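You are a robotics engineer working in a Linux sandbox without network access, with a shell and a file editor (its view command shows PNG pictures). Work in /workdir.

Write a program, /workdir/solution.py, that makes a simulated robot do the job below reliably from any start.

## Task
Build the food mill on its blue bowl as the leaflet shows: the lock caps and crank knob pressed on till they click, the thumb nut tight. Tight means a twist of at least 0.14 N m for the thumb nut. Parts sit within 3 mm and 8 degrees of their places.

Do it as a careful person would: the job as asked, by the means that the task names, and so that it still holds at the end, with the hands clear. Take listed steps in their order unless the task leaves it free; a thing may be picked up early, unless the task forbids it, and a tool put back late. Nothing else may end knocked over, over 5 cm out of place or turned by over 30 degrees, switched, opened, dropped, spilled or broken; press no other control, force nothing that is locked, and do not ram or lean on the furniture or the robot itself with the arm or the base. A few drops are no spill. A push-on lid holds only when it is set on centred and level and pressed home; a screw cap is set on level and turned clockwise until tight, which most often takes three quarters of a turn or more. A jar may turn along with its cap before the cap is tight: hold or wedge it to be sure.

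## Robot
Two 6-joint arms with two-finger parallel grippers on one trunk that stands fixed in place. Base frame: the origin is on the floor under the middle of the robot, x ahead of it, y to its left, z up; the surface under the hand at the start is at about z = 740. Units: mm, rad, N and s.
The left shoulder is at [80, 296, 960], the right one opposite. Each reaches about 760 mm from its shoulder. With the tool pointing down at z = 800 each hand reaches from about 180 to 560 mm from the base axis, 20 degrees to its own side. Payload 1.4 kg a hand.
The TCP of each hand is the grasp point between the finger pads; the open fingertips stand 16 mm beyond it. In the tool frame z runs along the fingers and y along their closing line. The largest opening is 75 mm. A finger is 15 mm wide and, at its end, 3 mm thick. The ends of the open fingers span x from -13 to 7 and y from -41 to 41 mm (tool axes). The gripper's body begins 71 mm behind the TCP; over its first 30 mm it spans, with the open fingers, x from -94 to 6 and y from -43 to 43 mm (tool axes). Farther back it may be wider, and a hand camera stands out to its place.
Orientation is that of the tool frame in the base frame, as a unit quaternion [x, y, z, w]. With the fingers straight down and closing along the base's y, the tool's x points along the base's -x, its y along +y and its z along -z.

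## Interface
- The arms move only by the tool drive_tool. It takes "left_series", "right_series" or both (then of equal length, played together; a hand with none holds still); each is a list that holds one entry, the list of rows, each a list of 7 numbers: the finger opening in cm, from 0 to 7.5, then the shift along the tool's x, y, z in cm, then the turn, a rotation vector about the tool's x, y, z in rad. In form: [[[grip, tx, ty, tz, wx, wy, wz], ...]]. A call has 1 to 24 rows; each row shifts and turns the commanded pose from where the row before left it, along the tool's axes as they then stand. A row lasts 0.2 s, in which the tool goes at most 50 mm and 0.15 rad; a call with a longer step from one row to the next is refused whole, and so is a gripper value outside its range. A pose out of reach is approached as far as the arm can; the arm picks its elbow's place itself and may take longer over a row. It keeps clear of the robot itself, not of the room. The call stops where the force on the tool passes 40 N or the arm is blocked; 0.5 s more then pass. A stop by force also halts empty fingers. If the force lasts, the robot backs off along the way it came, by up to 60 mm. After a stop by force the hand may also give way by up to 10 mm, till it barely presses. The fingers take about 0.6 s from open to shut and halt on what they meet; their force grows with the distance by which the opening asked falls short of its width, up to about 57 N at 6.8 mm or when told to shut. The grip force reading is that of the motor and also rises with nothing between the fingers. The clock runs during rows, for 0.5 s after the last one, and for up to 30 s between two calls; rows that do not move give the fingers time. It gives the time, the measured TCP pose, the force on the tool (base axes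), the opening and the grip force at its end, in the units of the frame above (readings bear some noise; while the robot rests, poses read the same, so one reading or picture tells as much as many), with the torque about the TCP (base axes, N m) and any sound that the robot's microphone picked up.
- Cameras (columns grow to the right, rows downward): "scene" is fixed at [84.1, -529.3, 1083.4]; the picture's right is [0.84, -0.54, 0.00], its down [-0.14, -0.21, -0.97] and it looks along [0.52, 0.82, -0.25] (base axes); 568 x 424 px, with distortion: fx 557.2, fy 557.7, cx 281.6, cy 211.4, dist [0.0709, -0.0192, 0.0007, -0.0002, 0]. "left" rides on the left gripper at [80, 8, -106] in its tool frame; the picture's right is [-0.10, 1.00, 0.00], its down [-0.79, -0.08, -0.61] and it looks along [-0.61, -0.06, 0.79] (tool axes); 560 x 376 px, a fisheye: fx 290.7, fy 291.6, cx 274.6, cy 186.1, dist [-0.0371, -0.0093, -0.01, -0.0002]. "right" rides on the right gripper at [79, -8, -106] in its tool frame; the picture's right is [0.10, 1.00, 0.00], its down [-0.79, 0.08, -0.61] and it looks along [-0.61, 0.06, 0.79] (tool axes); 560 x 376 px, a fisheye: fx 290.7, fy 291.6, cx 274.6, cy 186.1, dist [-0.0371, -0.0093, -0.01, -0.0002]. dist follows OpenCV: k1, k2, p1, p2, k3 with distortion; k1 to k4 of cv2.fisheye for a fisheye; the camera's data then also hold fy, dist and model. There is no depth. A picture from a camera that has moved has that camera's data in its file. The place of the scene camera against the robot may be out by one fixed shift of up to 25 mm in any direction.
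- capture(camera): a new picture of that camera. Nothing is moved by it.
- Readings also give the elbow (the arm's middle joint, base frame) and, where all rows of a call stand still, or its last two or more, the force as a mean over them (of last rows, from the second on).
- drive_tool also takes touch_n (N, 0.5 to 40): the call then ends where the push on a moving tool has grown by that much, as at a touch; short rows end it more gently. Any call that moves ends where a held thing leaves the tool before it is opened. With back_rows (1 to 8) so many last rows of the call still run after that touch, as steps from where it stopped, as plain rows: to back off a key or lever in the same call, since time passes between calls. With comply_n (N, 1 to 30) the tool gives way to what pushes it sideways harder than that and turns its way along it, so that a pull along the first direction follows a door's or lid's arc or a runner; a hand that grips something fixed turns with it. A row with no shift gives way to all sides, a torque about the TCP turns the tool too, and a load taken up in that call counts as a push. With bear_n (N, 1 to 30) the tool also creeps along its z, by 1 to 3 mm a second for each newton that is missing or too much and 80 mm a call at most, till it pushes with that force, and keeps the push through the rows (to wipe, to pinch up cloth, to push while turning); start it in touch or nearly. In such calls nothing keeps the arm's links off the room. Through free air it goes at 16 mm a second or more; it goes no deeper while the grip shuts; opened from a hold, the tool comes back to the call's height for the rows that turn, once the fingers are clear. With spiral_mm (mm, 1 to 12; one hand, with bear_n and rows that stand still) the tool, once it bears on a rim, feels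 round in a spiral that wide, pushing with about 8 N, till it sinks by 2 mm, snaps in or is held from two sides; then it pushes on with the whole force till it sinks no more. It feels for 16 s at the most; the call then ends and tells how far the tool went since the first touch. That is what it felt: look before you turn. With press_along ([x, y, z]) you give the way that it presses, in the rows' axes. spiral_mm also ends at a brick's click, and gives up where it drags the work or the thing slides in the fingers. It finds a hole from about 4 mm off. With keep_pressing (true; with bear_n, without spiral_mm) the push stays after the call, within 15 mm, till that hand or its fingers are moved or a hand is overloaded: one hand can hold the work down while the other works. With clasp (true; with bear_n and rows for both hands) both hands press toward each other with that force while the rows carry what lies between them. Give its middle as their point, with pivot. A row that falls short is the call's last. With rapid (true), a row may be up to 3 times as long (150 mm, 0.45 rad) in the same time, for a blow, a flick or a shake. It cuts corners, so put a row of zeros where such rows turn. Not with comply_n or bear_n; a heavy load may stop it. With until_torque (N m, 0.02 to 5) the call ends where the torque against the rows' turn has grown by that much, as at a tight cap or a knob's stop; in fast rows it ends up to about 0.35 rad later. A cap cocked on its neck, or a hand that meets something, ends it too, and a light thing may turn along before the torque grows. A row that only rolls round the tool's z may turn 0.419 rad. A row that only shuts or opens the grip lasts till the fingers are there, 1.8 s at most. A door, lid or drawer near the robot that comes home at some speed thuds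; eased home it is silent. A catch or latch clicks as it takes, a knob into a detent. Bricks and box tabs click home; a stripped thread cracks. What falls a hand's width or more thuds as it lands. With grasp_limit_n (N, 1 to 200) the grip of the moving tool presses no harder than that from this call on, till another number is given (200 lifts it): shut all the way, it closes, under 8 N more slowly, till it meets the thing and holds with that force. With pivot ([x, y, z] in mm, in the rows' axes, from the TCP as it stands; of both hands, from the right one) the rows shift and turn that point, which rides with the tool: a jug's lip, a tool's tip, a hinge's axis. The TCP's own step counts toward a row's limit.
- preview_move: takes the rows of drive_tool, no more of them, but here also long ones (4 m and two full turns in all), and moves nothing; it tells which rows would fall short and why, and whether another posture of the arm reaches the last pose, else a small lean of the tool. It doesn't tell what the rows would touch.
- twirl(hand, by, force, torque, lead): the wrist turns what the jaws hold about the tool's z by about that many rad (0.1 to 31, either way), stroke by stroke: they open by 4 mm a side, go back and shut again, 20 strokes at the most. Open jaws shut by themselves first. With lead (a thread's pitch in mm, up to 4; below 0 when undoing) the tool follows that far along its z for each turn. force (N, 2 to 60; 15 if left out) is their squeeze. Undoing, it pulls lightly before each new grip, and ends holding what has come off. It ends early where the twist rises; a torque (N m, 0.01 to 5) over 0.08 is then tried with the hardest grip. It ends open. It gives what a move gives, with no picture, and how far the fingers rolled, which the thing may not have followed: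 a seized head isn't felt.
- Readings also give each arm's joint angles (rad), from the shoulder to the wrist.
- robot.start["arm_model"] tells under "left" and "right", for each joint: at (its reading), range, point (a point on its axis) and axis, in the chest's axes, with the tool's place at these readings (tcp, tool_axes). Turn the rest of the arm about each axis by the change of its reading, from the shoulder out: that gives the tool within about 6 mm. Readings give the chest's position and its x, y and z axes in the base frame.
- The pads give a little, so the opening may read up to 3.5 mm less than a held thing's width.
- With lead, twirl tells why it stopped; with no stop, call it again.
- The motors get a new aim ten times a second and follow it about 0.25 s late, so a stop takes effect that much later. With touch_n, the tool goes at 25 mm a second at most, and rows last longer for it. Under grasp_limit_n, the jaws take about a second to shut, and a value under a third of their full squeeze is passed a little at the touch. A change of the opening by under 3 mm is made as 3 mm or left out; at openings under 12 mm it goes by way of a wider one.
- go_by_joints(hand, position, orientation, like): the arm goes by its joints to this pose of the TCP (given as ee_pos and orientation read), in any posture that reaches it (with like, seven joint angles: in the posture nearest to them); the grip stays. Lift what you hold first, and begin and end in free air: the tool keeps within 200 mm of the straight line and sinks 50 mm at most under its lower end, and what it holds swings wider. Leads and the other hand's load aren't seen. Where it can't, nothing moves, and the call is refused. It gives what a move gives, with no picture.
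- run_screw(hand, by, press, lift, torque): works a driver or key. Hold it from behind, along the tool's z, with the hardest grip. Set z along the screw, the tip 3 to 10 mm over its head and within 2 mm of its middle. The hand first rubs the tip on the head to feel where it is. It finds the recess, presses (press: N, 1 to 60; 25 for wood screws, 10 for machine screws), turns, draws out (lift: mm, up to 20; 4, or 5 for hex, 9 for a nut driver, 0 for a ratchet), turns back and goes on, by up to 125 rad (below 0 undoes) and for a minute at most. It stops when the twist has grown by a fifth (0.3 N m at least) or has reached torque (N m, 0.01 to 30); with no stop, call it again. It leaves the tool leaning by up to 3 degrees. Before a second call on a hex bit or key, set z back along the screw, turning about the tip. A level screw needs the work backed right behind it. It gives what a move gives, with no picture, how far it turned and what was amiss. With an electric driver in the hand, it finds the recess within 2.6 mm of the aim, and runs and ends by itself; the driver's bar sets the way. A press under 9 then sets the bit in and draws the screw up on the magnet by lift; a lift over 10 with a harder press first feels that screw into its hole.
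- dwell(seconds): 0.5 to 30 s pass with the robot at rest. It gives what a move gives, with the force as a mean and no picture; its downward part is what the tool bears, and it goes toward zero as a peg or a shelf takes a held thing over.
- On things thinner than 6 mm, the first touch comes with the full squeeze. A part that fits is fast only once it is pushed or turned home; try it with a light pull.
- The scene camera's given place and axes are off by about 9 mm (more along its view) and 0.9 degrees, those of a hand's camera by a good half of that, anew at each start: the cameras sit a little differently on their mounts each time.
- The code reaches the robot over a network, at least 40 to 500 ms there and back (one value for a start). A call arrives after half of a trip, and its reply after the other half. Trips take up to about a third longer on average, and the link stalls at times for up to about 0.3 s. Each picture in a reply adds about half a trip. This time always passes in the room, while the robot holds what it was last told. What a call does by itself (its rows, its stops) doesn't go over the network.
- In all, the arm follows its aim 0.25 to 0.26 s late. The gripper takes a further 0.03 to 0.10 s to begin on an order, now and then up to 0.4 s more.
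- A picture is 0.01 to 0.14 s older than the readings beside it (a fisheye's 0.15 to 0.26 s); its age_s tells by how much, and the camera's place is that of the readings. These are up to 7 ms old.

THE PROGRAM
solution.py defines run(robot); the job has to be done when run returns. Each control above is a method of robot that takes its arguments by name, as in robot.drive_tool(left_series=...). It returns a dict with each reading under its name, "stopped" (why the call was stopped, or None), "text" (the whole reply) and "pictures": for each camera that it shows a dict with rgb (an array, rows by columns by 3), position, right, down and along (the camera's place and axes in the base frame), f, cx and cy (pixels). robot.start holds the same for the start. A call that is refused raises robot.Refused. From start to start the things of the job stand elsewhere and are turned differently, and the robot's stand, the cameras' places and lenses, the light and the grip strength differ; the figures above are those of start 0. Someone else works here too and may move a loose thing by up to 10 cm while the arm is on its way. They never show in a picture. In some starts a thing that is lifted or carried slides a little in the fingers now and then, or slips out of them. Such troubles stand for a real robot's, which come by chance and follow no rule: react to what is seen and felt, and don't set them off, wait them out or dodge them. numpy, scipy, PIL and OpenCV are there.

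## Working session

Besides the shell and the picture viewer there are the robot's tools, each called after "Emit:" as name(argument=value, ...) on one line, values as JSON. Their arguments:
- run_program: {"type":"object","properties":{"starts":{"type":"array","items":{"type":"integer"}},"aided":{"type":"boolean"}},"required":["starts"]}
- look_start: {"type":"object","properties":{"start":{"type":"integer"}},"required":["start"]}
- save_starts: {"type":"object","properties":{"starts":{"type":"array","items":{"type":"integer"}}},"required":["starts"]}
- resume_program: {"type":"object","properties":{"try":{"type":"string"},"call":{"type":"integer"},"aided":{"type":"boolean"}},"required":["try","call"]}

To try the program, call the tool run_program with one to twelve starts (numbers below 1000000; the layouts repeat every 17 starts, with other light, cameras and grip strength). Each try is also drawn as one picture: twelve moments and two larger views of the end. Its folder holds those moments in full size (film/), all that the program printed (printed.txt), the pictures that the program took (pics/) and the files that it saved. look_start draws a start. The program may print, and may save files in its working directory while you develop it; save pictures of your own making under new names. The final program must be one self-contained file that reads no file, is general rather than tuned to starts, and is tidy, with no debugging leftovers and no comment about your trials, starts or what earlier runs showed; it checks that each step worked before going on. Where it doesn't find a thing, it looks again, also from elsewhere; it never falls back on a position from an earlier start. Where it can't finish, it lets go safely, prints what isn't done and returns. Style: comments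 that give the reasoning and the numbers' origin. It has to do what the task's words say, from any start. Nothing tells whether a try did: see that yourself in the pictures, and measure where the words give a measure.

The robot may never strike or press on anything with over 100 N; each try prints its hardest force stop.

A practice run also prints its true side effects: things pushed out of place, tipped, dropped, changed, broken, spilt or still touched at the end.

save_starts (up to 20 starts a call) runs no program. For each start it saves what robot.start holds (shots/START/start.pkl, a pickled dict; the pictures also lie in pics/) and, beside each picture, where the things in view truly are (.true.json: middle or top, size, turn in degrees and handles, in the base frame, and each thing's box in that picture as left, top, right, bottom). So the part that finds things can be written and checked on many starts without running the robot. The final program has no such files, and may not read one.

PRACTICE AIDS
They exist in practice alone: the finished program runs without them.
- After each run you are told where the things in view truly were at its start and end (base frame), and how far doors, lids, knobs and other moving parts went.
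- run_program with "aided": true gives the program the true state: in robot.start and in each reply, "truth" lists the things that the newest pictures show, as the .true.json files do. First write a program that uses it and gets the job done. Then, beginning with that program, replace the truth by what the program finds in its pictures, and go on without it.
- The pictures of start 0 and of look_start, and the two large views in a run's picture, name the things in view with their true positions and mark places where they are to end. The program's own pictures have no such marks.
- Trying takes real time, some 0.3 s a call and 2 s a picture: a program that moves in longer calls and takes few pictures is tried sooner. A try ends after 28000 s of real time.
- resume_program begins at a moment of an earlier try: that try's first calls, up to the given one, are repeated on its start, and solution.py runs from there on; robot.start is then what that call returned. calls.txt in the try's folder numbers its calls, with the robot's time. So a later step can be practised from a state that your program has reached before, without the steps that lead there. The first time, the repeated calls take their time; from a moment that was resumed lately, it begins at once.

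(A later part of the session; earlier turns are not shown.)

```bash
cd /workdir && cp -r src src_b036 && wc -l src/* && cat mk.sh && cat src/a_math* src/b_solids* src/c_parts*
```

```text
   127 src/a_math.py
   172 src/b_solids.py
   123 src/c_parts.py
   188 src/d_sight.py
   101 src/e_kin.py
   207 src/f_belief.py
   195 src/g_hand.py
   247 src/h_cell.py
   331 src/i_find.py
   290 src/j_carry.py
   258 src/k_build.py
   122 src/l_screw.py
  2361 total
#!/bin/bash
# development build: library + debug helpers + an experiment
cat /workdir/src/*.py /workdir/dev/debug.py /workdir/dev/debug2.py /workdir/dev/$1.py > /workdir/solution.py && python -c "import ast;ast.parse(open('/workdir/solution.py').read())"
import itertools
import math

import cv2
import numpy as np
from scipy import ndimage
from scipy.linalg import block_diag
from scipy.spatial import ConvexHull

# ----------------------------------------------------------------------------------------------
# Frames. Lengths are mm and angles rad; a pose is a 4x4 matrix; a twist is (shift, turn).
# ----------------------------------------------------------------------------------------------

DEG = math.pi / 180
TABLE = 740.0                       # given height of the table; it also fixes the estimate's z
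UP = np.array([0.0, 0.0, 1.0])
EYE3 = np.eye(3)
FREE = math.inf


def rot(turn):
    return cv2.Rodrigues(np.asarray(turn, float).reshape(3, 1))[0]


def turn_of(R):
    """Rotation vector of a rotation matrix."""
    w = np.array([R[2, 1] - R[1, 2], R[0, 2] - R[2, 0], R[1, 0] - R[0, 1]]) / 2
    sine, cosine = math.sqrt(w @ w), (R[0, 0] + R[1, 1] + R[2, 2] - 1) / 2
    if cosine < -0.9:
        return cv2.Rodrigues(np.ascontiguousarray(R))[0].ravel()
    return w * (math.atan2(sine, cosine) / sine) if sine > 1e-12 else w


def rot_x(a):
    return rot((a, 0, 0))


def rot_y(a):
    return rot((0, a, 0))


def rot_z(a):
    return rot((0, 0, a))


def quaternion_matrix(q):
    v, w = np.asarray(q[:3], float), q[3]
    return rot(unit(v) * 2 * math.atan2(norm(v), w))


def norm(v):
    return np.linalg.norm(v, axis=-1)


def unit(v):
    v = np.asarray(v, float)
    return v / np.maximum(norm(v), 1e-12)[..., None]


def cross(a, b):
    return np.array([a[1] * b[2] - a[2] * b[1], a[2] * b[0] - a[0] * b[2], a[0] * b[1] - a[1] * b[0]])


def skew(v):
    return np.array([[0, -v[2], v[1]], [v[2], 0, -v[0]], [-v[1], v[0], 0]])


def wrap(a, period=2 * math.pi):
    return (a + period / 2) % period - period / 2


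def frame(R=EYE3, p=(0, 0, 0)):
    T = np.eye(4)
    T[:3, :3], T[:3, 3] = R, p
    return T


def shift(x=0.0, y=0.0, z=0.0):
    return frame(EYE3, (x, y, z))


def turning(point, a):
    """A turn about the vertical through a point."""
    return frame(rot_z(a), point - rot_z(a) @ point)


def inv(T):
    return frame(T[:3, :3].T, -T[:3, :3].T @ T[:3, 3])


def apply(T, X):
    return np.asarray(X, float) @ T[:3, :3].T + T[:3, 3]


def pose_of(twist):
    return frame(rot(twist[3:]), twist[:3])


def twist_of(T):
    return np.concatenate([T[:3, 3], turn_of(T[:3, :3])])


def adjoint(T):
    """Carries a twist given in frame T into T's parent frame."""
    A = np.zeros((6, 6))
    A[:3, :3] = A[3:, 3:] = T[:3, :3]
    A[:3, 3:] = skew(T[:3, 3]) @ T[:3, :3]
    return A


def yaw_of(T):
    return math.atan2(T[1, 0], T[0, 0])


def tilt_of(T):
    return math.acos(min(1.0, max(-1.0, T[2, 2])))


def angle_between(a, b):
    return math.acos(min(1.0, max(-1.0, float(unit(a) @ unit(b)))))


def spreads(mm, degrees):
    """Standard deviations of a twist from one value or three for each of its halves."""
    return np.concatenate([np.ones(3) * mm, np.ones(3) * degrees * DEG])


# ----------------------------------------------------------------------------------------------
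# Solids. Each can list the edges that an eye may see, tell which rays it blocks, and give the
# distance of points from it. So one model serves both for seeing and for keeping clear.
# ----------------------------------------------------------------------------------------------

def sample_line(a, b, gap):
    """Evenly spaced points on a segment, with their tangents."""
    a, b = np.asarray(a, float), np.asarray(b, float)
    n = max(1, int(round(norm(b - a) / gap)))
    return a + ((np.arange(n) + 0.5) / n)[:, None] * (b - a), np.tile(unit(b - a), (n, 1))


def sample_circle(x, y, z, r, gap):
    n = int(np.clip(2 * math.pi * r / gap, 12, 96))
    a = (np.arange(n) + 0.5) * 2 * math.pi / n
    return (np.column_stack([x + r * np.cos(a), y + r * np.sin(a), np.full(n, z)]),
            np.column_stack([-np.sin(a), np.cos(a), np.zeros(n)]))


class Lathe:
    """A closed (radius, height) profile turned about a vertical axis."""

    def __init__(self, profile, at=(0, 0), soft=()):
        self.corners = np.array(profile, float)
        self.at = np.array([at[0], at[1], 0.0])
        self.soft = soft            # corners that show no edge
        a, b = self.corners, np.roll(self.corners, -1, 0)
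        off_axis = a[:, 0] + b[:, 0] > 0
        self.a, self.b = a[off_axis], b[off_axis]

    def hull_points(self):
        return np.vstack([sample_circle(*self.at[:2], z, r, 1e3)[0] for r, z in self.corners])

    def edges(self, eye, gap):
        found = [sample_circle(*self.at[:2], z, r, gap) for i, (r, z) in enumerate(self.corners)
                 if r > 0 and i not in self.soft]
        e = eye - self.at
        bearing, away = math.atan2(e[1], e[0]), max(math.hypot(e[0], e[1]), 1e-6)
        for (r0, z0), (r1, z1) in zip(self.a, self.b):
            if z1 - z0 < 1.5:
                continue
            # An outer wall's outline runs where the line of sight grazes its cone.
            cosine = (r0 + (e[2] - z0) * (r1 - r0) / (z1 - z0)) / away
            if abs(cosine) < 1:
                for a in (bearing + math.acos(cosine), bearing - math.acos(cosine)):
                    ray = np.array([math.cos(a), math.sin(a), 0])
                    found.append(sample_line(self.at + r0 * ray + z0 * UP, self.at + r1 * ray + z1 * UP, gap))
        return found

    def blocks(self, origin, direction, length):
        ox, oy, oz = (origin - self.at).T[:, :, None]
        dx, dy, dz = direction.T[:, :, None]
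        (r0, z0), (r1, z1) = self.a.T, self.b.T
        flat, far = z0 == z1, length[:, None]
        near = 0.4                  # so that a point isn't hidden by its own surface
        with np.errstate(all='ignore'):
            t = (z0[flat] - oz) / dz
            r = np.hypot(ox + t * dx, oy + t * dy)
            hit = ((t > near) & (t < far) & ((r - r0[flat]) * (r - r1[flat]) < 0)).any(1)
            r0, z0, r1, z1 = r0[~flat], z0[~flat], r1[~flat], z1[~flat]
            slope = (r1 - r0) / (z1 - z0)
            m, n = r0 + slope * (oz - z0), slope * dz
            a, b, c = dx * dx + dy * dy - n * n, ox * dx + oy * dy - m * n, ox * ox + oy * oy - m * m
            # A ray that only grazes (chord under 0.8 mm) belongs to the outline.
            root = np.sqrt(np.where(b * b - a * c > (near * a) ** 2, b * b - a * c, np.nan))
            for t in ((root - b) / a, (-root - b) / a):
                z = oz + t * dz
                hit |= ((t > near) & (t < far) & ((z - z0) * (z - z1) < 0)).any(1)
        return hit

    def distance(self, X):
        X = X - self.at
        p = np.column_stack([np.hypot(X[:, 0], X[:, 1]), X[:, 2]])[:, None]
        side, to = self.b - self.a, p - self.a
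        t = np.clip((to * side).sum(2) / (side * side).sum(1), 0, 1)
        d = norm(to - t[..., None] * side).min(1)
        with np.errstate(all='ignore'):
            level = to[..., 1] / side[:, 1]
            crossings = (((self.a[:, 1] > p[..., 1]) != (self.b[:, 1] > p[..., 1]))
                         & (level * side[:, 0] > to[..., 0])).sum(1)
        return np.where(crossings % 2 == 1, -d, d)


class Hull:
    """The convex hull of some points; its visible edges are given as segments and circles."""

    def __init__(self, points, lines=(), circles=(), grow=0.0):
        self.points, self.lines, self.circles = np.array(points, float), lines, circles
        planes = ConvexHull(self.points).equations
        planes = planes[np.unique(planes.round(5), axis=0, return_index=True)[1]]
        self.normals, self.offsets = planes[:, :3], grow - planes[:, 3]

    def hull_points(self):
        return self.points

    def edges(self, eye, gap):
        return ([sample_line(a, b, gap) for a, b in self.lines]
                + [sample_circle(*circle, gap) for circle in self.circles])

    def blocks(self, origin, direction, length):
        rate = direction @ self.normals.T
        rate[np.abs(rate) < 1e-9] = 1e-9
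        t = (self.offsets + 1e-6 - origin @ self.normals.T) / rate
        enters = np.maximum(np.where(rate < 0, t, -np.inf).max(1), 0)
        return np.minimum(np.where(rate > 0, t, np.inf).min(1), length) > enters + 0.4

    def distance(self, X):
        """Exact in front of a face, too small (so on the safe side) off a corner."""
        return (X @ self.normals.T - self.offsets).max(1)


def prism(outline, z0, z1, holes=(), seams=()):
    """A convex outline drawn up from z0 to z1. Seams are sides that merge into another solid."""
    lines = []
    for i, a in enumerate(outline):
        b = outline[(i + 1) % len(outline)]
        if i not in seams:
            lines += [((*a, z0), (*b, z0)), ((*a, z1), (*b, z1))]
            if (i - 1) % len(outline) not in seams:
                lines.append(((*a, z0), (*a, z1)))
    return Hull([(*a, z) for a in outline for z in (z0, z1)], lines, [(x, 0, z1, r) for x, r in holes])


def bar(x0, x1, half, z0, z1, holes=(), seams=()):
    """A box along x; its sides 1 and 3 are the ends at x1 and x0."""
    return prism([(x0, -half), (x1, -half), (x1, half), (x0, half)], z0, z1, holes, seams)


def rod(r, z0, z1, at=(0, 0), soft=()):
    return Lathe([(0, z0), (r, z0), (r, z1), (0, z1)], at, soft)


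def tube(bore, r, z0, z1):
    return Lathe([(bore, z0), (r, z0), (r, z1), (bore, z1)])


class Shape:
    """A union of solids."""

    def __init__(self, *solids):
        self.solids = solids
        self.points = np.vstack([s.hull_points() for s in solids])
        self.cloud = np.vstack([self.points] + [X for s in solids for X, _ in s.edges(UP, 20.0)])
        low, high = self.points.min(0), self.points.max(0)
        self.middle, self.height = (low + high) / 2, high[2]
        self.radius = norm(self.points - self.middle).max()
        self.spread = norm(self.points[:, :2] - self.middle[:2]).max()

    def edges(self, eye, gap):
        found = [e for s in self.solids for e in s.edges(eye, gap)]
        return np.vstack([e[0] for e in found]), np.vstack([e[1] for e in found])

    def hides(self, X, eye):
        """Which of the points X the shape hides from the eye (all in the shape's frame)."""
        length = norm(eye - X)
        direction = (eye - X) / length[:, None]
        along = np.clip(((self.middle - X) * direction).sum(1), 0, length)
        near = np.flatnonzero(norm(X + along[:, None] * direction - self.middle) < self.radius + 2)
        hidden = np.zeros(len(X), bool)
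        for solid in self.solids:
            if len(near):
                hit = solid.blocks(X[near], direction[near], length[near])
                hidden[near[hit]] = True
                near = near[~hit]
        return hidden

    def clearance(self, X, enough):
        """Least distance of the points X from the shape, up to 'enough'."""
        X = X[norm(X - self.middle) < self.radius + enough]
        return min([enough] + [s.distance(X).min() for s in self.solids]) if len(X) else enough


# ----------------------------------------------------------------------------------------------
# Models of the parts and of the gripper, measured from close pictures. A part's origin is the
# middle of its foot as it stands in the finished mill, with z up along its bore.
# ----------------------------------------------------------------------------------------------

POST_X, PIN_X = 73.0, 48.0          # the hopper's posts and the crank's pin, from the mill's axis


def ear(side):
    """One of the hopper's two ears, with its post."""
    outline = [(side * 62, -13), (side * 85, -13), (side * 85, 13), (side * 62, 13)]
    return prism(outline, 64.3, 70, seams=(3,)), rod(4, 70, 92.2, (side * POST_X, 0), soft=(1,))


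def blade(start, pieces=5):
    """One of the rotor's two blades, as flat pieces: it curls up by 16 mm over 143 degrees."""
    def corner(i, r, under=0):
        a = start + (143 * i / pieces - 2) * DEG
        return r * math.cos(a), r * math.sin(a), 0.2 + 16.2 * (i / pieces) ** 2.3 - under

    return [Hull([corner(k, r, under) for k in (i, i + 1) for r in (9, 36.5) for under in (0, 0.2)],
                 [(corner(i, 36.5), corner(i + 1, 36.5))]
                 + [(corner(k, 11), corner(k, 36.5)) for k in (i, i + 1) if k in (0, pieces)])
            for i in range(pieces)]


SHAPES = {
    'bowl': Shape(Lathe([(0, 0), (48, 0), (62.8, 33.3), (62.8, 62), (57.6, 62), (57.6, 33.7), (45, 9), (0, 9)])),
    'hopper': Shape(Lathe([(32, 0), (42, 0), (42, 18), (53.5, 18), (53.5, 11), (56, 11), (56, 18), (64, 18), (64, 21),
                           (43.5, 21), (62.5, 69.1), (59, 69.1), (38.7, 12), (38.7, 3), (32, 3)], soft=(2, 3, 4, 6, 9)),
                    *ear(1), *ear(-1)),
    'disc': Shape(Lathe([(0, 0), (38, 0), (38, 2.4), (5.9, 2.4), (5.9, 28.5), (0, 28.5)], soft=(3,))),
    'rotor': Shape(Lathe([(0, 0), (10.5, 0), (10.5, 34), (5.5, 34), (5.5, 78), (4.5, 78), (4.5, 87.5), (2.9, 87.5),
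                          (2.9, 99), (0, 99)], soft=(1, 3, 5, 7)), *blade(0), *blade(math.pi)),
    'spring': Shape(Lathe([(6, 0), (7.6, 0), (7.6, 19.8), (6, 19.8)], soft=(0, 3))),
    'collar': Shape(tube(6.5, 10.9, 0, 10)),
    'bridge': Shape(bar(-84.3, 84.3, 11, 0, 10.1, holes=[(0, 6.2), (POST_X, 4.5), (-POST_X, 4.5)])),
    'cap': Shape(rod(8.25, 0, 16.4)),
    'crank': Shape(tube(4.8, 10.9, 0, 10), bar(9, PIN_X - 5, 6.9, 0, 6.2, seams=(1, 3)),
                   rod(8.9, 0, 6.3, (PIN_X, 0)), rod(4, 6.3, 26, (PIN_X, 0), soft=(1,))),
    'nut': Shape(Lathe([(0, 0), (7.4, 0), (7.4, 13.3), (13.4, 13.3), (13.4, 21.6), (0, 21.6)])),
    'knob': Shape(Lathe([(5.2, 0), (11, 0), (11, 31.3), (0, 31.3), (0, 21), (5.2, 21)], soft=(5,))),
}


def lies(pose):
    return abs(pose[2, 2]) < 0.7


def standing(name):
    """Pose of an upright part with its middle over the origin."""
    return shift(*-SHAPES[name].middle[:2])


def lying(name):
    """Pose of a round part on its side, foot toward -x, with its middle over the origin."""
    return frame(rot_y(math.pi / 2), (-SHAPES[name].height / 2, 0, SHAPES[name].spread))


# A finger in the tool's frame, from its inner face outward. Sections: (z, back x, thickness).
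FINGER_FRONT = 6.5
FINGER_SECTIONS = [(16, -5.7, 2.65), (-10.3, -30, 7.1), (-40, -62, 19.3), (-56, -94, 26)]


def finger_shape(side):
    corners = [[(x, side * y, z) for x in (FINGER_FRONT, back) for y in (0, thick)]
               for z, back, thick in FINGER_SECTIONS]
    # Grown by 1 mm, so that no edge is looked for right beside the finger's own.
    return Shape(*(Hull(a + b, grow=1.0) for a, b in zip(corners, corners[1:])))


def finger_cloud(side):
    """Points along a finger's four long edges, 3 mm apart near its tip."""
    z = -np.concatenate([np.arange(-16, 10, 3), np.arange(10, 57, 5.75)])
    depth, back, thick = np.array(FINGER_SECTIONS).T
    back, thick = np.interp(-z, -depth, back), np.interp(-z, -depth, thick)
    return np.vstack([np.column_stack([back + (FINGER_FRONT - back) * k, side * y, z])
                      for k in (0, 0.5, 1) for y in (0 * z, thick)])


FINGERS = {side: finger_shape(side) for side in (1, -1)}
FINGER_CLOUDS = {side: finger_cloud(side) for side in (1, -1)}
PALM = Shape(Hull(list(itertools.product((-94, 7), (-50, 50), (-56, -100))), grow=1.0))
PALM_CLOUD = np.array([(x, y, -58) for x in np.linspace(-94, 7, 9) for y in np.linspace(-45, 45, 9)])
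# Balls (centres, radius) about the camera with its rod, and about the motor and the wrist.
HAND_BALLS = [(np.array([(80, -10, -106), (80, 10, -106), (90, 0, -120), (45, 0, -115)]), 24.0),
              (np.array([(-43, 0, -105), (-43, 0, -140), (-43, 0, -175)]), 45.0)]
BODY = Shape(Hull(list(itertools.product((6, 114), (-34, 34), (-82, -144)))),
             Hull(list(itertools.product((-90, 4), (-46, 46), (-100, -220)))))


def gripper_shapes(T, opening):
    return [(FINGERS[s], T @ shift(y=s * opening / 2)) for s in (1, -1)] + [(PALM, T)]


def gripper_cloud(opening):
    return np.vstack([FINGER_CLOUDS[s] + (0, s * opening / 2, 0) for s in (1, -1)] + [PALM_CLOUD])


class FingerOutline:
    """The open fingers' outline as their own camera sees it: the outer edge, the tip, and the
    inner face's back edge."""

    middle, radius = np.array([0.0, 0.0, -10.0]), 45.0

    def __init__(self, opening):
        self.half = opening / 2

    def edges(self, eye, gap):
        outer = [(FINGER_FRONT, 2.95, 14), (FINGER_FRONT, 7.1, -10.3), (FINGER_FRONT, 22.2, -47)]
        inner = [(-8.6, 0, 13), (-13.4, 0, 8), (-19.7, 0, 0), (-25.8, 0, -10), (-32.2, 0, -20)]
        tip = [(FINGER_FRONT, 0.8, 16), (FINGER_FRONT, 2.0, 16)]
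        found = []
        for line, step in ((outer, 2.0), (inner, 2.0), (tip, 0.4)):
            for side in (1, -1):
                X = (np.array(line) + (0, self.half, 0)) * (1, side, 1)
                found += [sample_line(a, b, step) for a, b in zip(X, X[1:])]
        return np.vstack([e[0] for e in found]), np.vstack([e[1] for e in found])

    def hides(self, X, eye):
        return np.zeros(len(X), bool)
```

```bash
cd /workdir && cat src/d_sight* src/e_kin* src/f_belief*
```

```text
# ----------------------------------------------------------------------------------------------
# Seeing. A thing's pose is measured by laying its model's edges over those of a picture.
# ----------------------------------------------------------------------------------------------

class View:
    """One picture of a hand's fisheye, with the states that both arms had when it was taken."""

    BINS = 8                        # edge directions told apart in the coarse search

    def __init__(self, picture, hand, states):
        self.hand, self.states = hand, states
        self.rgb = picture['rgb']
        self.focal = np.array([picture['f'], picture['fy']])
        self.centre = np.array([picture['cx'], picture['cy']])
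        self.k = np.array(picture['dist'])
        self.size = np.array(self.rgb.shape[1::-1])
        # The lens blurs light, not grey values: edges lie unbiased only in the squared picture.
        self.light = cv2.GaussianBlur((self.rgb.astype(np.float32) / 255) ** 2, (0, 0), 0.6)
        steps = norm(np.diff(self.light[20:200:3, 120:440], axis=1))
        self.grain = float(np.median(steps / (self.light[20:200:3, 121:440].mean(2) + 0.02)))
        self.strength = self.tints = None

    def pixel(self, x):
        """Pixels of points in the camera's frame (OpenCV's fisheye model)."""
        r = np.maximum(np.hypot(x[..., 0], x[..., 1]), 1e-9)
        angle = np.arctan2(r, x[..., 2])
        return x[..., :2] * (angle * self.stretch(angle) / r)[..., None] * self.focal + self.centre

    def stretch(self, angle):
        t, k = np.minimum(angle, 1.25) ** 2, self.k
        return 1 + t * (k[0] + t * (k[1] + t * (k[2] + t * k[3])))

    def ray(self, uv):
        m = (np.asarray(uv, float) - self.centre) / self.focal
        r = angle = np.maximum(norm(m), 1e-9)
        for _ in range(8):
            angle = r / self.stretch(angle)
        return np.concatenate([m * (np.sin(angle) / r)[..., None], np.cos(angle)[..., None]], -1)

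    def inside(self, uv):
        """Within the frame and short of the fisheye's dark rim."""
        return ((uv > 4) & (uv < self.size - 5)).all(-1) & (norm(uv - self.centre) < 268)

    def sample(self, image, uv):
        """Interpolated values at an array (rows, columns, 2) of pixels."""
        return cv2.remap(image, uv.astype(np.float32), None, cv2.INTER_LINEAR, borderMode=cv2.BORDER_REPLICATE)

    def linearise(self, T, X):
        """Pixels of a thing's points X, and their change with a twist in the thing's frame."""
        x = apply(T, X)
        uv = self.pixel(x)
        slide = np.stack([self.pixel(x + 0.01 * T[:3, i]) - uv for i in range(3)], -1) / 0.01
        return uv, np.concatenate([slide, np.cross(X[:, None], slide)], -1)

    def edge_score(self, uv, normals):
        """Mean edge strength (0 to 1) across the normals, for many placings uv of some points."""
        if self.strength is None:
            smooth = cv2.GaussianBlur(np.log(self.light + 0.02), (0, 0), 1.0)
            gx, gy = cv2.Sobel(smooth, -1, 1, 0, scale=1 / 8), cv2.Sobel(smooth, -1, 0, 1, scale=1 / 8)
            xx, xy, yy = (gx * gx).sum(2), (gx * gy).sum(2), (gy * gy).sum(2)
            a = np.arange(self.BINS) * math.pi / self.BINS
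            g = np.sqrt(np.maximum([c * c * xx + 2 * c * s * xy + s * s * yy
                                    for c, s in zip(np.cos(a).tolist(), np.sin(a).tolist())], 0))
            g = np.maximum(g - np.roll(g, self.BINS // 2, 0) - 0.3 * self.grain, 0)
            self.strength = g / (g + 0.12)
        bins = np.round(np.arctan2(normals[:, 1], normals[:, 0]) * self.BINS / math.pi).astype(int) % self.BINS
        uv = np.clip(uv + 0.5, 0, self.size - 1).astype(int)
        return self.strength[bins, uv[..., 1], uv[..., 0]].mean(-1)

    def nearest_edges(self, uv, normals, reach):
        """For each point, how far along its normal the likeliest edge lies, and its weight."""
        steps = np.arange(-reach - 1, reach + 1.01, 0.5)
        across = uv[:, None] + steps[None, :, None] * normals[:, None]
        along = (normals[:, ::-1] * (1.1, -1.1))[:, None]
        profile = sum(self.sample(self.light, across + k * along) for k in (-1, 0, 1)) / 3
        slope, level = norm(profile[:, 2:] - profile[:, :-2]), profile[:, 1:-1].mean(2) + 0.02
        peak = (slope[:, 1:-1] >= slope[:, :-2]) & (slope[:, 1:-1] > slope[:, 2:])
        merit = peak * np.sqrt(slope / level)[:, 1:-1] * np.exp(-0.5 * (steps[2:-2] / (0.6 * reach)) ** 2)
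        i, j = np.arange(len(uv)), merit.argmax(1) + 1
        a, b, c = slope[i, j - 1], slope[i, j], slope[i, j + 1]
        offset = steps[1:-1][j] + 0.25 * (a - c) / np.minimum(a - 2 * b + c, -1e-9)
        weight = np.clip((b / level[i, j] - 1.3 * self.grain - 0.01) / (0.08 + self.grain), 0, 1)
        weight *= merit.max(1) > 0
        return np.where(weight > 0, offset, 0), weight


class Fit:
    """A shape laid over a picture. 'pose' is in the camera's frame; 'screens' lists the shapes
    that may hide it, with their poses in that frame."""

    def __init__(self, view, shape, pose, screens):
        self.view, self.shape, self.pose, self.screens = view, shape, pose, screens
        self.match = self.seen = 0.0
        self.information, self.pull = np.zeros((6, 6)), np.zeros(6)
        self.trace()

    def trace(self):
        """Lists the edge points that the camera should see, about 3 pixels apart."""
        view, T = self.view, self.pose
        eye = inv(T)[:3, 3]
        self.scale = norm(eye - self.shape.middle) / view.focal[0]          # mm a pixel
        X, tangents = self.shape.edges(eye, max(3 * self.scale, self.shape.radius / 22))
        own = np.flatnonzero(~self.shape.hides(X, eye))
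        keep = own[view.inside(view.pixel(apply(T, X[own])))]
        for shape, pose in self.screens:
            into = inv(pose)
            keep = keep[~shape.hides(apply(into @ T, X[keep]), into[:3, 3])]
        self.X, self.tangents, self.seen = X[keep], tangents[keep], len(keep) / max(len(own), 1)

    def project(self):
        uv, J = self.view.linearise(self.pose, self.X)
        along = unit(np.einsum('nij,nj->ni', J[..., :3], self.tangents))
        return uv, along[:, ::-1] * (1, -1), J

    def search(self, spread):
        """Moves to the best overlap within three deviations: first over a grid of shifts in
        the picture, then over random draws of all the other freedoms."""
        uv, normals, J = (a[::len(self.X) // 120 + 1] for a in self.project())
        to_pixels = J.mean(0)
        wander = to_pixels @ spread @ to_pixels.T + 0.01 * np.eye(2)
        gain = spread @ to_pixels.T @ np.linalg.inv(wander)
        far = np.minimum(3.2 * np.sqrt(np.diag(wander)), 90)
        stride = max(1.2, math.sqrt(far.prod()) / 40)
        grid = np.stack(np.meshgrid(*(np.arange(-(f // stride), f // stride + 1) * stride for f in far)), -1)
        twists = grid.reshape(-1, 2) @ gain.T
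        values, vectors = np.linalg.eigh(spread - gain @ wander @ gain.T + gain @ gain.T)
        root = vectors * np.sqrt(np.maximum(values, 0))
        firmness = np.linalg.inv(spread)
        rng = np.random.default_rng(0)
        for shrink in (1.2, 0.6, 0.3, 0.0):
            placed = uv + (twists @ J.reshape(-1, 6).T).reshape(len(twists), -1, 2)
            score = self.view.edge_score(placed, normals) - 0.006 * (twists @ firmness * twists).sum(1)
            best = twists[np.argsort(-score)[:6]]
            twists = np.vstack([best, np.repeat(best, 80, 0) + shrink * rng.normal(size=(80 * len(best), 6)) @ root.T])
        self.pose = self.pose @ pose_of(best[0])
        self.trace()

    def refine(self, spread):
        """Fits the pose to the edges, given its covariance beforehand. 'match' becomes the
        share of the model's edge points that lie on an edge of the picture."""
        if len(self.X) < 10:
            return self
        start, firmness = self.pose, np.linalg.inv(spread)
        _, normals, J = self.project()
        J = np.einsum('ni,nij->nj', normals, J)
        unsure = math.sqrt((J @ spread * J).sum(1).mean())
        if unsure > 1.3:
            self.search(spread)
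        for reach in (3.5, 2.5, 2.0, 2.0) if unsure > 0.7 else (2.5, 2.0):
            if len(self.X) < 10:
                return self
            uv, normals, J = self.project()
            J = np.einsum('ni,nij->nj', normals, J)
            offset, weight = self.view.nearest_edges(uv, normals, reach)
            # Two edges side by side blur into one, which lies between them.
            apart = uv[:, None] - uv
            sideways = np.abs((apart * normals[:, None]).sum(2))
            twins = ((norm(apart) < 4) & (sideways > 0.9) & (sideways < 2.8)
                     & (np.abs(normals @ normals.T) > 0.9)).any(1)
            before, step = twist_of(inv(start) @ self.pose), np.zeros(6)
            for _ in range(4):
                miss = J @ step - offset
                w = weight * np.where(twins, 0.3, 1) / (1 + (miss / (reach / 4)) ** 2) / 0.45 ** 2
                self.information = J.T @ (J * w[:, None])
                step = np.linalg.solve(self.information + firmness, J.T @ (w * offset) - firmness @ before)
            miss = J @ step - offset
            self.pose, self.pull = self.pose @ pose_of(step), J.T @ (w * miss)
            self.match = float((np.minimum(2 * weight, 1) * (np.abs(miss) < np.where(twins, 1.4, 0.9))).mean())
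            if reach > 2:
                self.trace()
        return self

    def evidence(self):
        """The pose, and the curvature and slope of the fit's cost there."""
        blunt = np.linalg.inv(np.eye(6) + self.information @ self.floor())
        return self.pose, blunt @ self.information, blunt @ self.pull

    def floor(self):
        """Covariance of what no number of points averages out (blur, shading, the model's own
        errors): 0.15 pixel sideways, and 0.2 pixel on the thing's size and turn."""
        sight = self.shape.middle - inv(self.pose)[:3, 3]
        share = 0.2 * self.scale / self.shape.radius
        F = np.diag([(0.15 * self.scale) ** 2] * 3 + [(1.5 * share) ** 2] * 3)
        F[:3, :3] += share ** 2 * np.outer(sight, sight)
        A = adjoint(shift(*self.shape.middle))
        return A @ F @ A.T


# ----------------------------------------------------------------------------------------------
# The arm's kinematics, and a model of how its true pose differs from its readings.
# ----------------------------------------------------------------------------------------------

JOINTS = [0, 1, 3, 4, 5, 6]         # the third of the seven readings belongs to no joint


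class Chain:
    """One arm. Its errors are 6 joint offsets, 4 bendings under weight, 3 link lengths and the
    shift (3) and tilt (2) of its foot. Their spreads are set to cover the 2 to 6 degrees and
    few millimetres that the robot's description gives."""

    SPREAD = np.array([0.9 * DEG] + [2.2 * DEG] * 5 + [0.15 * DEG, 0.2 * DEG, 0.5 * DEG, 1.0 * DEG]
                      + [1.5] * 3 + [20.0] * 3 + [0.5 * DEG, 0.8 * DEG])
    MASS = [1.3, 1.0, 0.4, 0.4, 0.7]        # rough kg of the links; only their ratio matters

    def __init__(self, model, chest):
        self.zero = np.array(model['at'])[JOINTS]
        self.limits = np.array(model['range'])[JOINTS]
        self.points = np.array(model['point'])[JOINTS] + chest
        self.axes = unit(np.array(model['axis'])[JOINTS])
        u, _, vt = np.linalg.svd(np.array(model['tool_axes']).T)
        self.tool = frame(u @ vt, np.array(model['tcp']) + chest)
        self.foot = self.points[0]

    def forward(self, q):
        """The tool's pose, and a point on each joint's axis with the axis."""
        R, t = EYE3, np.zeros(3)
        points, axes = np.empty((6, 3)), np.empty((6, 3))
        for i in range(6):
            points[i], axes[i] = R @ self.points[i] + t, R @ self.axes[i]
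            R = R @ rot(self.axes[i] * (q[i] - self.zero[i]))
            t = points[i] - R @ self.points[i]
        return frame(R, t) @ self.tool, points, axes

    def pose(self, q):
        return self.forward(q)[0]

    def wrist(self, q):
        """Balls (centres in the tool's frame, radius) about the wrist's two motors, which don't
        roll with the tool. The second one stands out sideways."""
        T, points, axes = self.forward(q)
        drum = points[4] + 22 * axes[4] * np.sign(axes[4] @ (points[4] - points[5]))
        return [(apply(inv(T), [drum]), 37.0), (apply(inv(T), [points[3]]), 48.0)]

    def solve(self, T, q):
        """Joint angles near q that give the pose T, or None if it is out of reach."""
        q = np.array(q, float)
        lever = 200.0               # weighs a turn against a shift
        for _ in range(30):
            now, points, axes = self.forward(q)
            miss = np.concatenate([T[:3, 3] - now[:3, 3], lever * turn_of(T[:3, :3] @ now[:3, :3].T)])
            if miss @ miss < 1e-4:
                return q
            J = np.vstack([cross(axes.T, (now[:3, 3] - points).T), lever * axes.T])
            step = np.linalg.solve(J.T @ J + 4 * np.eye(6), J.T @ miss)
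            q += step * min(1.0, 0.5 / np.abs(step).max())
        return None

    def guess(self, T):
        """A posture with the elbow up that points at T, for 'solve' to start from."""
        heading = math.atan2(T[1, 3] - self.foot[1], T[0, 3] - self.foot[0])
        local = rot_z(-heading) @ T[:3, :3]
        pitch = math.atan2(local[0, 2], -local[2, 2])
        roll = yaw_of(rot_y(pitch) @ local @ np.diag([-1.0, 1.0, -1.0]))
        return np.array([-heading, 0.8, 1.2, float(np.clip(1.1 - pitch, -1.2, 1.4)), math.pi / 2, roll])

    def room(self, q):
        """Least distance of the joints from their limits."""
        return -1.0 if q is None else np.minimum(q - self.limits[:, 0], self.limits[:, 1] - q).min()

    def correction(self, q, errors):
        """The motion that takes the tool as read to the tool as it is, and how that varies
        with the errors (as twists in the base frame)."""
        read, points, axes = self.forward(q)
        weights = [(points[1] + points[2]) / 2, (points[2] + points[3]) / 2, points[4], points[5],
                   apply(read, (-40, 0, -100))]
        load = np.array([sum(axes[i] @ cross(weights[k] - points[i], -9.81e-3 * self.MASS[k] * UP)
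                             for k in range(i - 1, 5)) for i in range(1, 5)])
        bent = q + errors[:6]
        bent[1:5] += errors[6:10] * load
        true, points, axes = self.forward(bent)
        links = unit(points[2:5] - points[1:4])
        true[:3, 3] += errors[10:13] @ links
        foot = shift(*(self.foot + errors[13:16])) @ frame(rot((*errors[16:], 0))) @ shift(*-self.foot)
        J = np.zeros((6, 18))
        J[:3, :6], J[3:, :6] = cross(points.T, axes.T), axes.T
        J[:, 6:10] = J[:, 1:5] * load
        J[:3, 10:13] = links.T
        J[:, 13:] = adjoint(shift(*self.foot))[:, :5]
        return foot @ true @ inv(read), J

    def prior(self):
        """Covariance of the errors. The fingertips are off by millimetres though the angles are
        off by degrees, so the errors cancel, to about 4 mm, in the middle of the arm's range."""
        T = frame(aimed(0, 0), (500, self.foot[1], 900))
        J = self.correction(self.solve(T, self.guess(T)), np.zeros(18))[1]
        G = (adjoint(shift(*-T[:3, 3])) @ J)[:3]
        return np.linalg.inv(np.diag(self.SPREAD ** -2) + G.T @ G / 4.0 ** 2)


# ----------------------------------------------------------------------------------------------
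# The estimate: one Kalman filter over the arms' errors, the cameras' mounts and every part's
# pose. Each picture of a part thus also calibrates the arm that took it.
# ----------------------------------------------------------------------------------------------

class Belief:
    def __init__(self):
        self.nodes, self.P = [], np.zeros((0, 0))

    def add(self, node, covariance):
        """Gives the node its slots in the state."""
        node.slots = len(self.P) + np.arange(len(covariance))
        self.P = block_diag(self.P, covariance)
        self.nodes.append(node)

    def snapshot(self):
        return self.P.copy(), [dict(vars(node)) for node in self.nodes]

    def restore(self, snapshot):
        self.P = snapshot[0].copy()
        for node, fields in zip(self.nodes, snapshot[1]):
            vars(node).update(fields)

    def between(self, a, b, states=None):
        """Pose of b in a's frame (None is the base frame), and how a twist of it in its own
        frame varies with the state."""
        Ta, Ja = (np.eye(4), 0) if a is None else a.locate(len(self.P), states)
        Tb, Jb = b.locate(len(self.P), states)
        return inv(Ta) @ Tb, adjoint(inv(Tb)) @ (Jb - Ja)

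    def spread(self, a, b, states=None):
        G = self.between(a, b, states)[1]
        return G @ self.P @ G.T

    def update(self, a, b, pose, information, pull=np.zeros(6), states=None):
        """Takes in that b lies at 'pose' in a's frame: an iterated Kalman step on the cost
        e'He/2 + pull'e of the twist e from that pose."""
        moved = np.zeros(len(self.P))
        for _ in range(4):
            now, G = self.between(a, b, states)
            PG = self.P @ G.T
            gain = PG @ np.linalg.inv(np.eye(6) + information @ G @ PG)
            step = -gain @ (information @ (twist_of(inv(pose) @ now) - G @ moved) + pull) - moved
            moved += step
            for node in self.nodes:
                node.nudge(step[node.slots])
            if norm(G @ step * (1, 1, 1, 100, 100, 100)) < 1:
                break
        self.P -= gain @ information @ PG.T
        self.P = (self.P + self.P.T) / 2

    def start_over(self, prior, pictures):
        """Weighs many measurements together, which is truer than one by one where the estimate
        moves far on the way. 'prior' gives the deviations from what was thought before them, and
        its covariance; 'pictures' lists (hand, states, [(node, pose, information, pull)])."""
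        for _ in range(4):
            deviation, P = prior()
            H = np.linalg.inv(P)
            g = H @ deviation
            for hand, states, measured in pictures:
                own, slack = np.zeros_like(H), hand.slots[18:]
                own[slack, slack], slope = hand.SLACK ** -2, np.zeros_like(g)
                for node, pose, information, pull in measured:
                    now, G = self.between(hand.camera, node, states)
                    own += G.T @ information @ G
                    slope += G.T @ (information @ twist_of(inv(pose) @ now) + pull)
                # Each picture has a slack of its own.
                share = own[:, slack] @ np.linalg.inv(own[np.ix_(slack, slack)])
                H, g = H + own - share @ own[slack], g + slope - share @ slope[slack]
            self.P = np.linalg.inv((H + H.T) / 2)
            for node in self.nodes:
                node.nudge(-self.P[node.slots] @ g)

    def assume(self, a, b, pose, spread, about=np.eye(4)):
        """Takes in what contact implies. The spread is given in the frame 'about' (within b's);
        an endless one leaves that freedom open."""
        A = adjoint(inv(about)) / np.asarray(spread, float)[:, None]
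        self.update(a, b, pose, A.T @ A)

    def loosen(self, thing, spread, about=None):
        """Admits that a thing may have moved; 'about' is the frame (in the base) of the spread."""
        A = np.eye(6) if about is None else adjoint(inv(thing.pose) @ about)
        self.P[np.ix_(thing.slots, thing.slots)] += A @ np.diag(np.square(spread)) @ A.T

    def put(self, thing, parent, pose, spread):
        """Starts a thing's estimate afresh, at a pose in the base frame."""
        thing.parent, thing.known = parent, True
        thing.local = pose if parent is None else inv(parent.pose) @ pose
        self.P[thing.slots] = self.P[:, thing.slots] = 0
        self.P[thing.slots, thing.slots] = np.square(spread)

    def spin(self, thing, angle):
        """Turns a thing about its own z, with all that it carries."""
        R = frame(rot_z(angle))
        thing.local = thing.local @ R
        self.P[thing.slots] = adjoint(inv(R)) @ self.P[thing.slots]
        self.P[:, thing.slots] = self.P[:, thing.slots] @ adjoint(inv(R)).T

    def attach(self, thing, parent):
        """From now on the thing moves with the parent (a hand, a part, or None)."""
        thing.local, G = self.between(parent, thing)
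        thing.parent = parent
        self.P[thing.slots] = G @ self.P
        self.P[:, thing.slots] = self.P @ G.T


class Thing:
    """A rigid thing whose pose is kept in the frame of what carries it."""

    def __init__(self, belief, name, shape, spread=np.ones(6), parent=None, local=None):
        self.name, self.shape, self.parent, self.known = name, shape, parent, local is not None
        self.local = np.eye(4) if local is None else local
        self.last_rest = None       # where it was taken from the table
        belief.add(self, np.diag(np.square(spread)))

    def nudge(self, twist):
        self.local = self.local @ pose_of(twist)

    def locate(self, n, states):
        T, J = (np.eye(4), np.zeros((6, n))) if self.parent is None else self.parent.locate(n, states)
        T = T @ self.local
        J[:, self.slots] = adjoint(T)
        return T, J

    def pose_at(self, states):
        return self.local if self.parent is None else self.parent.pose_at(states) @ self.local

    @property
    def pose(self):
        return self.pose_at(None)

    @property
    def middle(self):
        return apply(self.pose, self.shape.middle)


class Tool:
    """A gripper's true frame: its reading, corrected by the arm's 18 errors and by a slack. That
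    is a small twist for what those errors don't explain, and the play in the two joints that no
    weight preloads. It fades as the arm moves on."""

    LOOSE = [0, 4]
    PLAY = np.array([0.175, 0.11]) * DEG        # to either side; measured by rocking them before a camera
    SLACK = np.concatenate([spreads(0.4, 0.08), 0.7 * PLAY])

    def __init__(self, belief, chain):
        self.belief, self.chain = belief, chain
        self.errors, self.slack_at = np.zeros(26), np.zeros(6)
        self.state, self.cache = None, (None, None)
        self.prior = block_diag(chain.prior(), np.diag(self.SLACK ** 2))
        belief.add(self, self.prior)

    def nudge(self, step):
        self.errors, self.cache = self.errors + step, (None, None)

    def carry_slack(self, q):
        """Brings the slack to these readings. A link stands still until its motor has crossed the play."""
        step, play = q - self.slack_at, self.errors[24:]
        standing = play - step[self.LOOSE]
        play = np.clip(standing, np.minimum(play, -self.PLAY), np.maximum(play, self.PLAY))
        fade = math.exp(-norm(step) / 0.4)
        keep = fade * np.concatenate([np.ones(6), np.exp(-np.abs(standing - play) / self.PLAY)])
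        slots, P = self.slots[18:], self.belief.P
        P[slots] *= keep[:, None]
        P[:, slots] *= keep
        P[slots, slots] += (1 - keep ** 2) * self.SLACK ** 2
        self.nudge(np.concatenate([self.errors[:18], fade * self.errors[18:24], fade * play]) - self.errors)
        self.slack_at = q

    def correction(self, q):
        errors = self.errors[:18].copy()
        errors[self.LOOSE] += self.errors[24:]
        return self.chain.correction(q, errors)

    def corrected(self, states):
        state = self.state if states is None else states[self]
        if self.cache[0] is not state:
            fix, J = self.correction(state.q)
            T = fix @ state.read @ pose_of(self.errors[18:24])
            self.cache = state, (T, np.hstack([J, adjoint(T), J[:, self.LOOSE]]))
        return self.cache[1]

    def locate(self, n, states):
        J = np.zeros((6, n))
        T, J[:, self.slots] = self.corrected(states)
        return T, J

    def pose_at(self, states):
        return self.corrected(states)[0]

    @property
    def pose(self):
        return self.pose_at(None)

    def pose_for(self, q):
        """The true pose at these joint readings."""
        return self.correction(q)[0] @ self.chain.pose(q) @ pose_of(self.errors[18:24])

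    def joints_for(self, T, near=None):
        """The joint readings at which the tool truly has the pose T, or None."""
        q = self.chain.solve(T, self.chain.guess(T) if near is None else near)
        for _ in range(3):
            if q is not None:
                q = self.chain.solve(inv(self.correction(q)[0]) @ T @ inv(pose_of(self.errors[18:24])), q)
        return q
```

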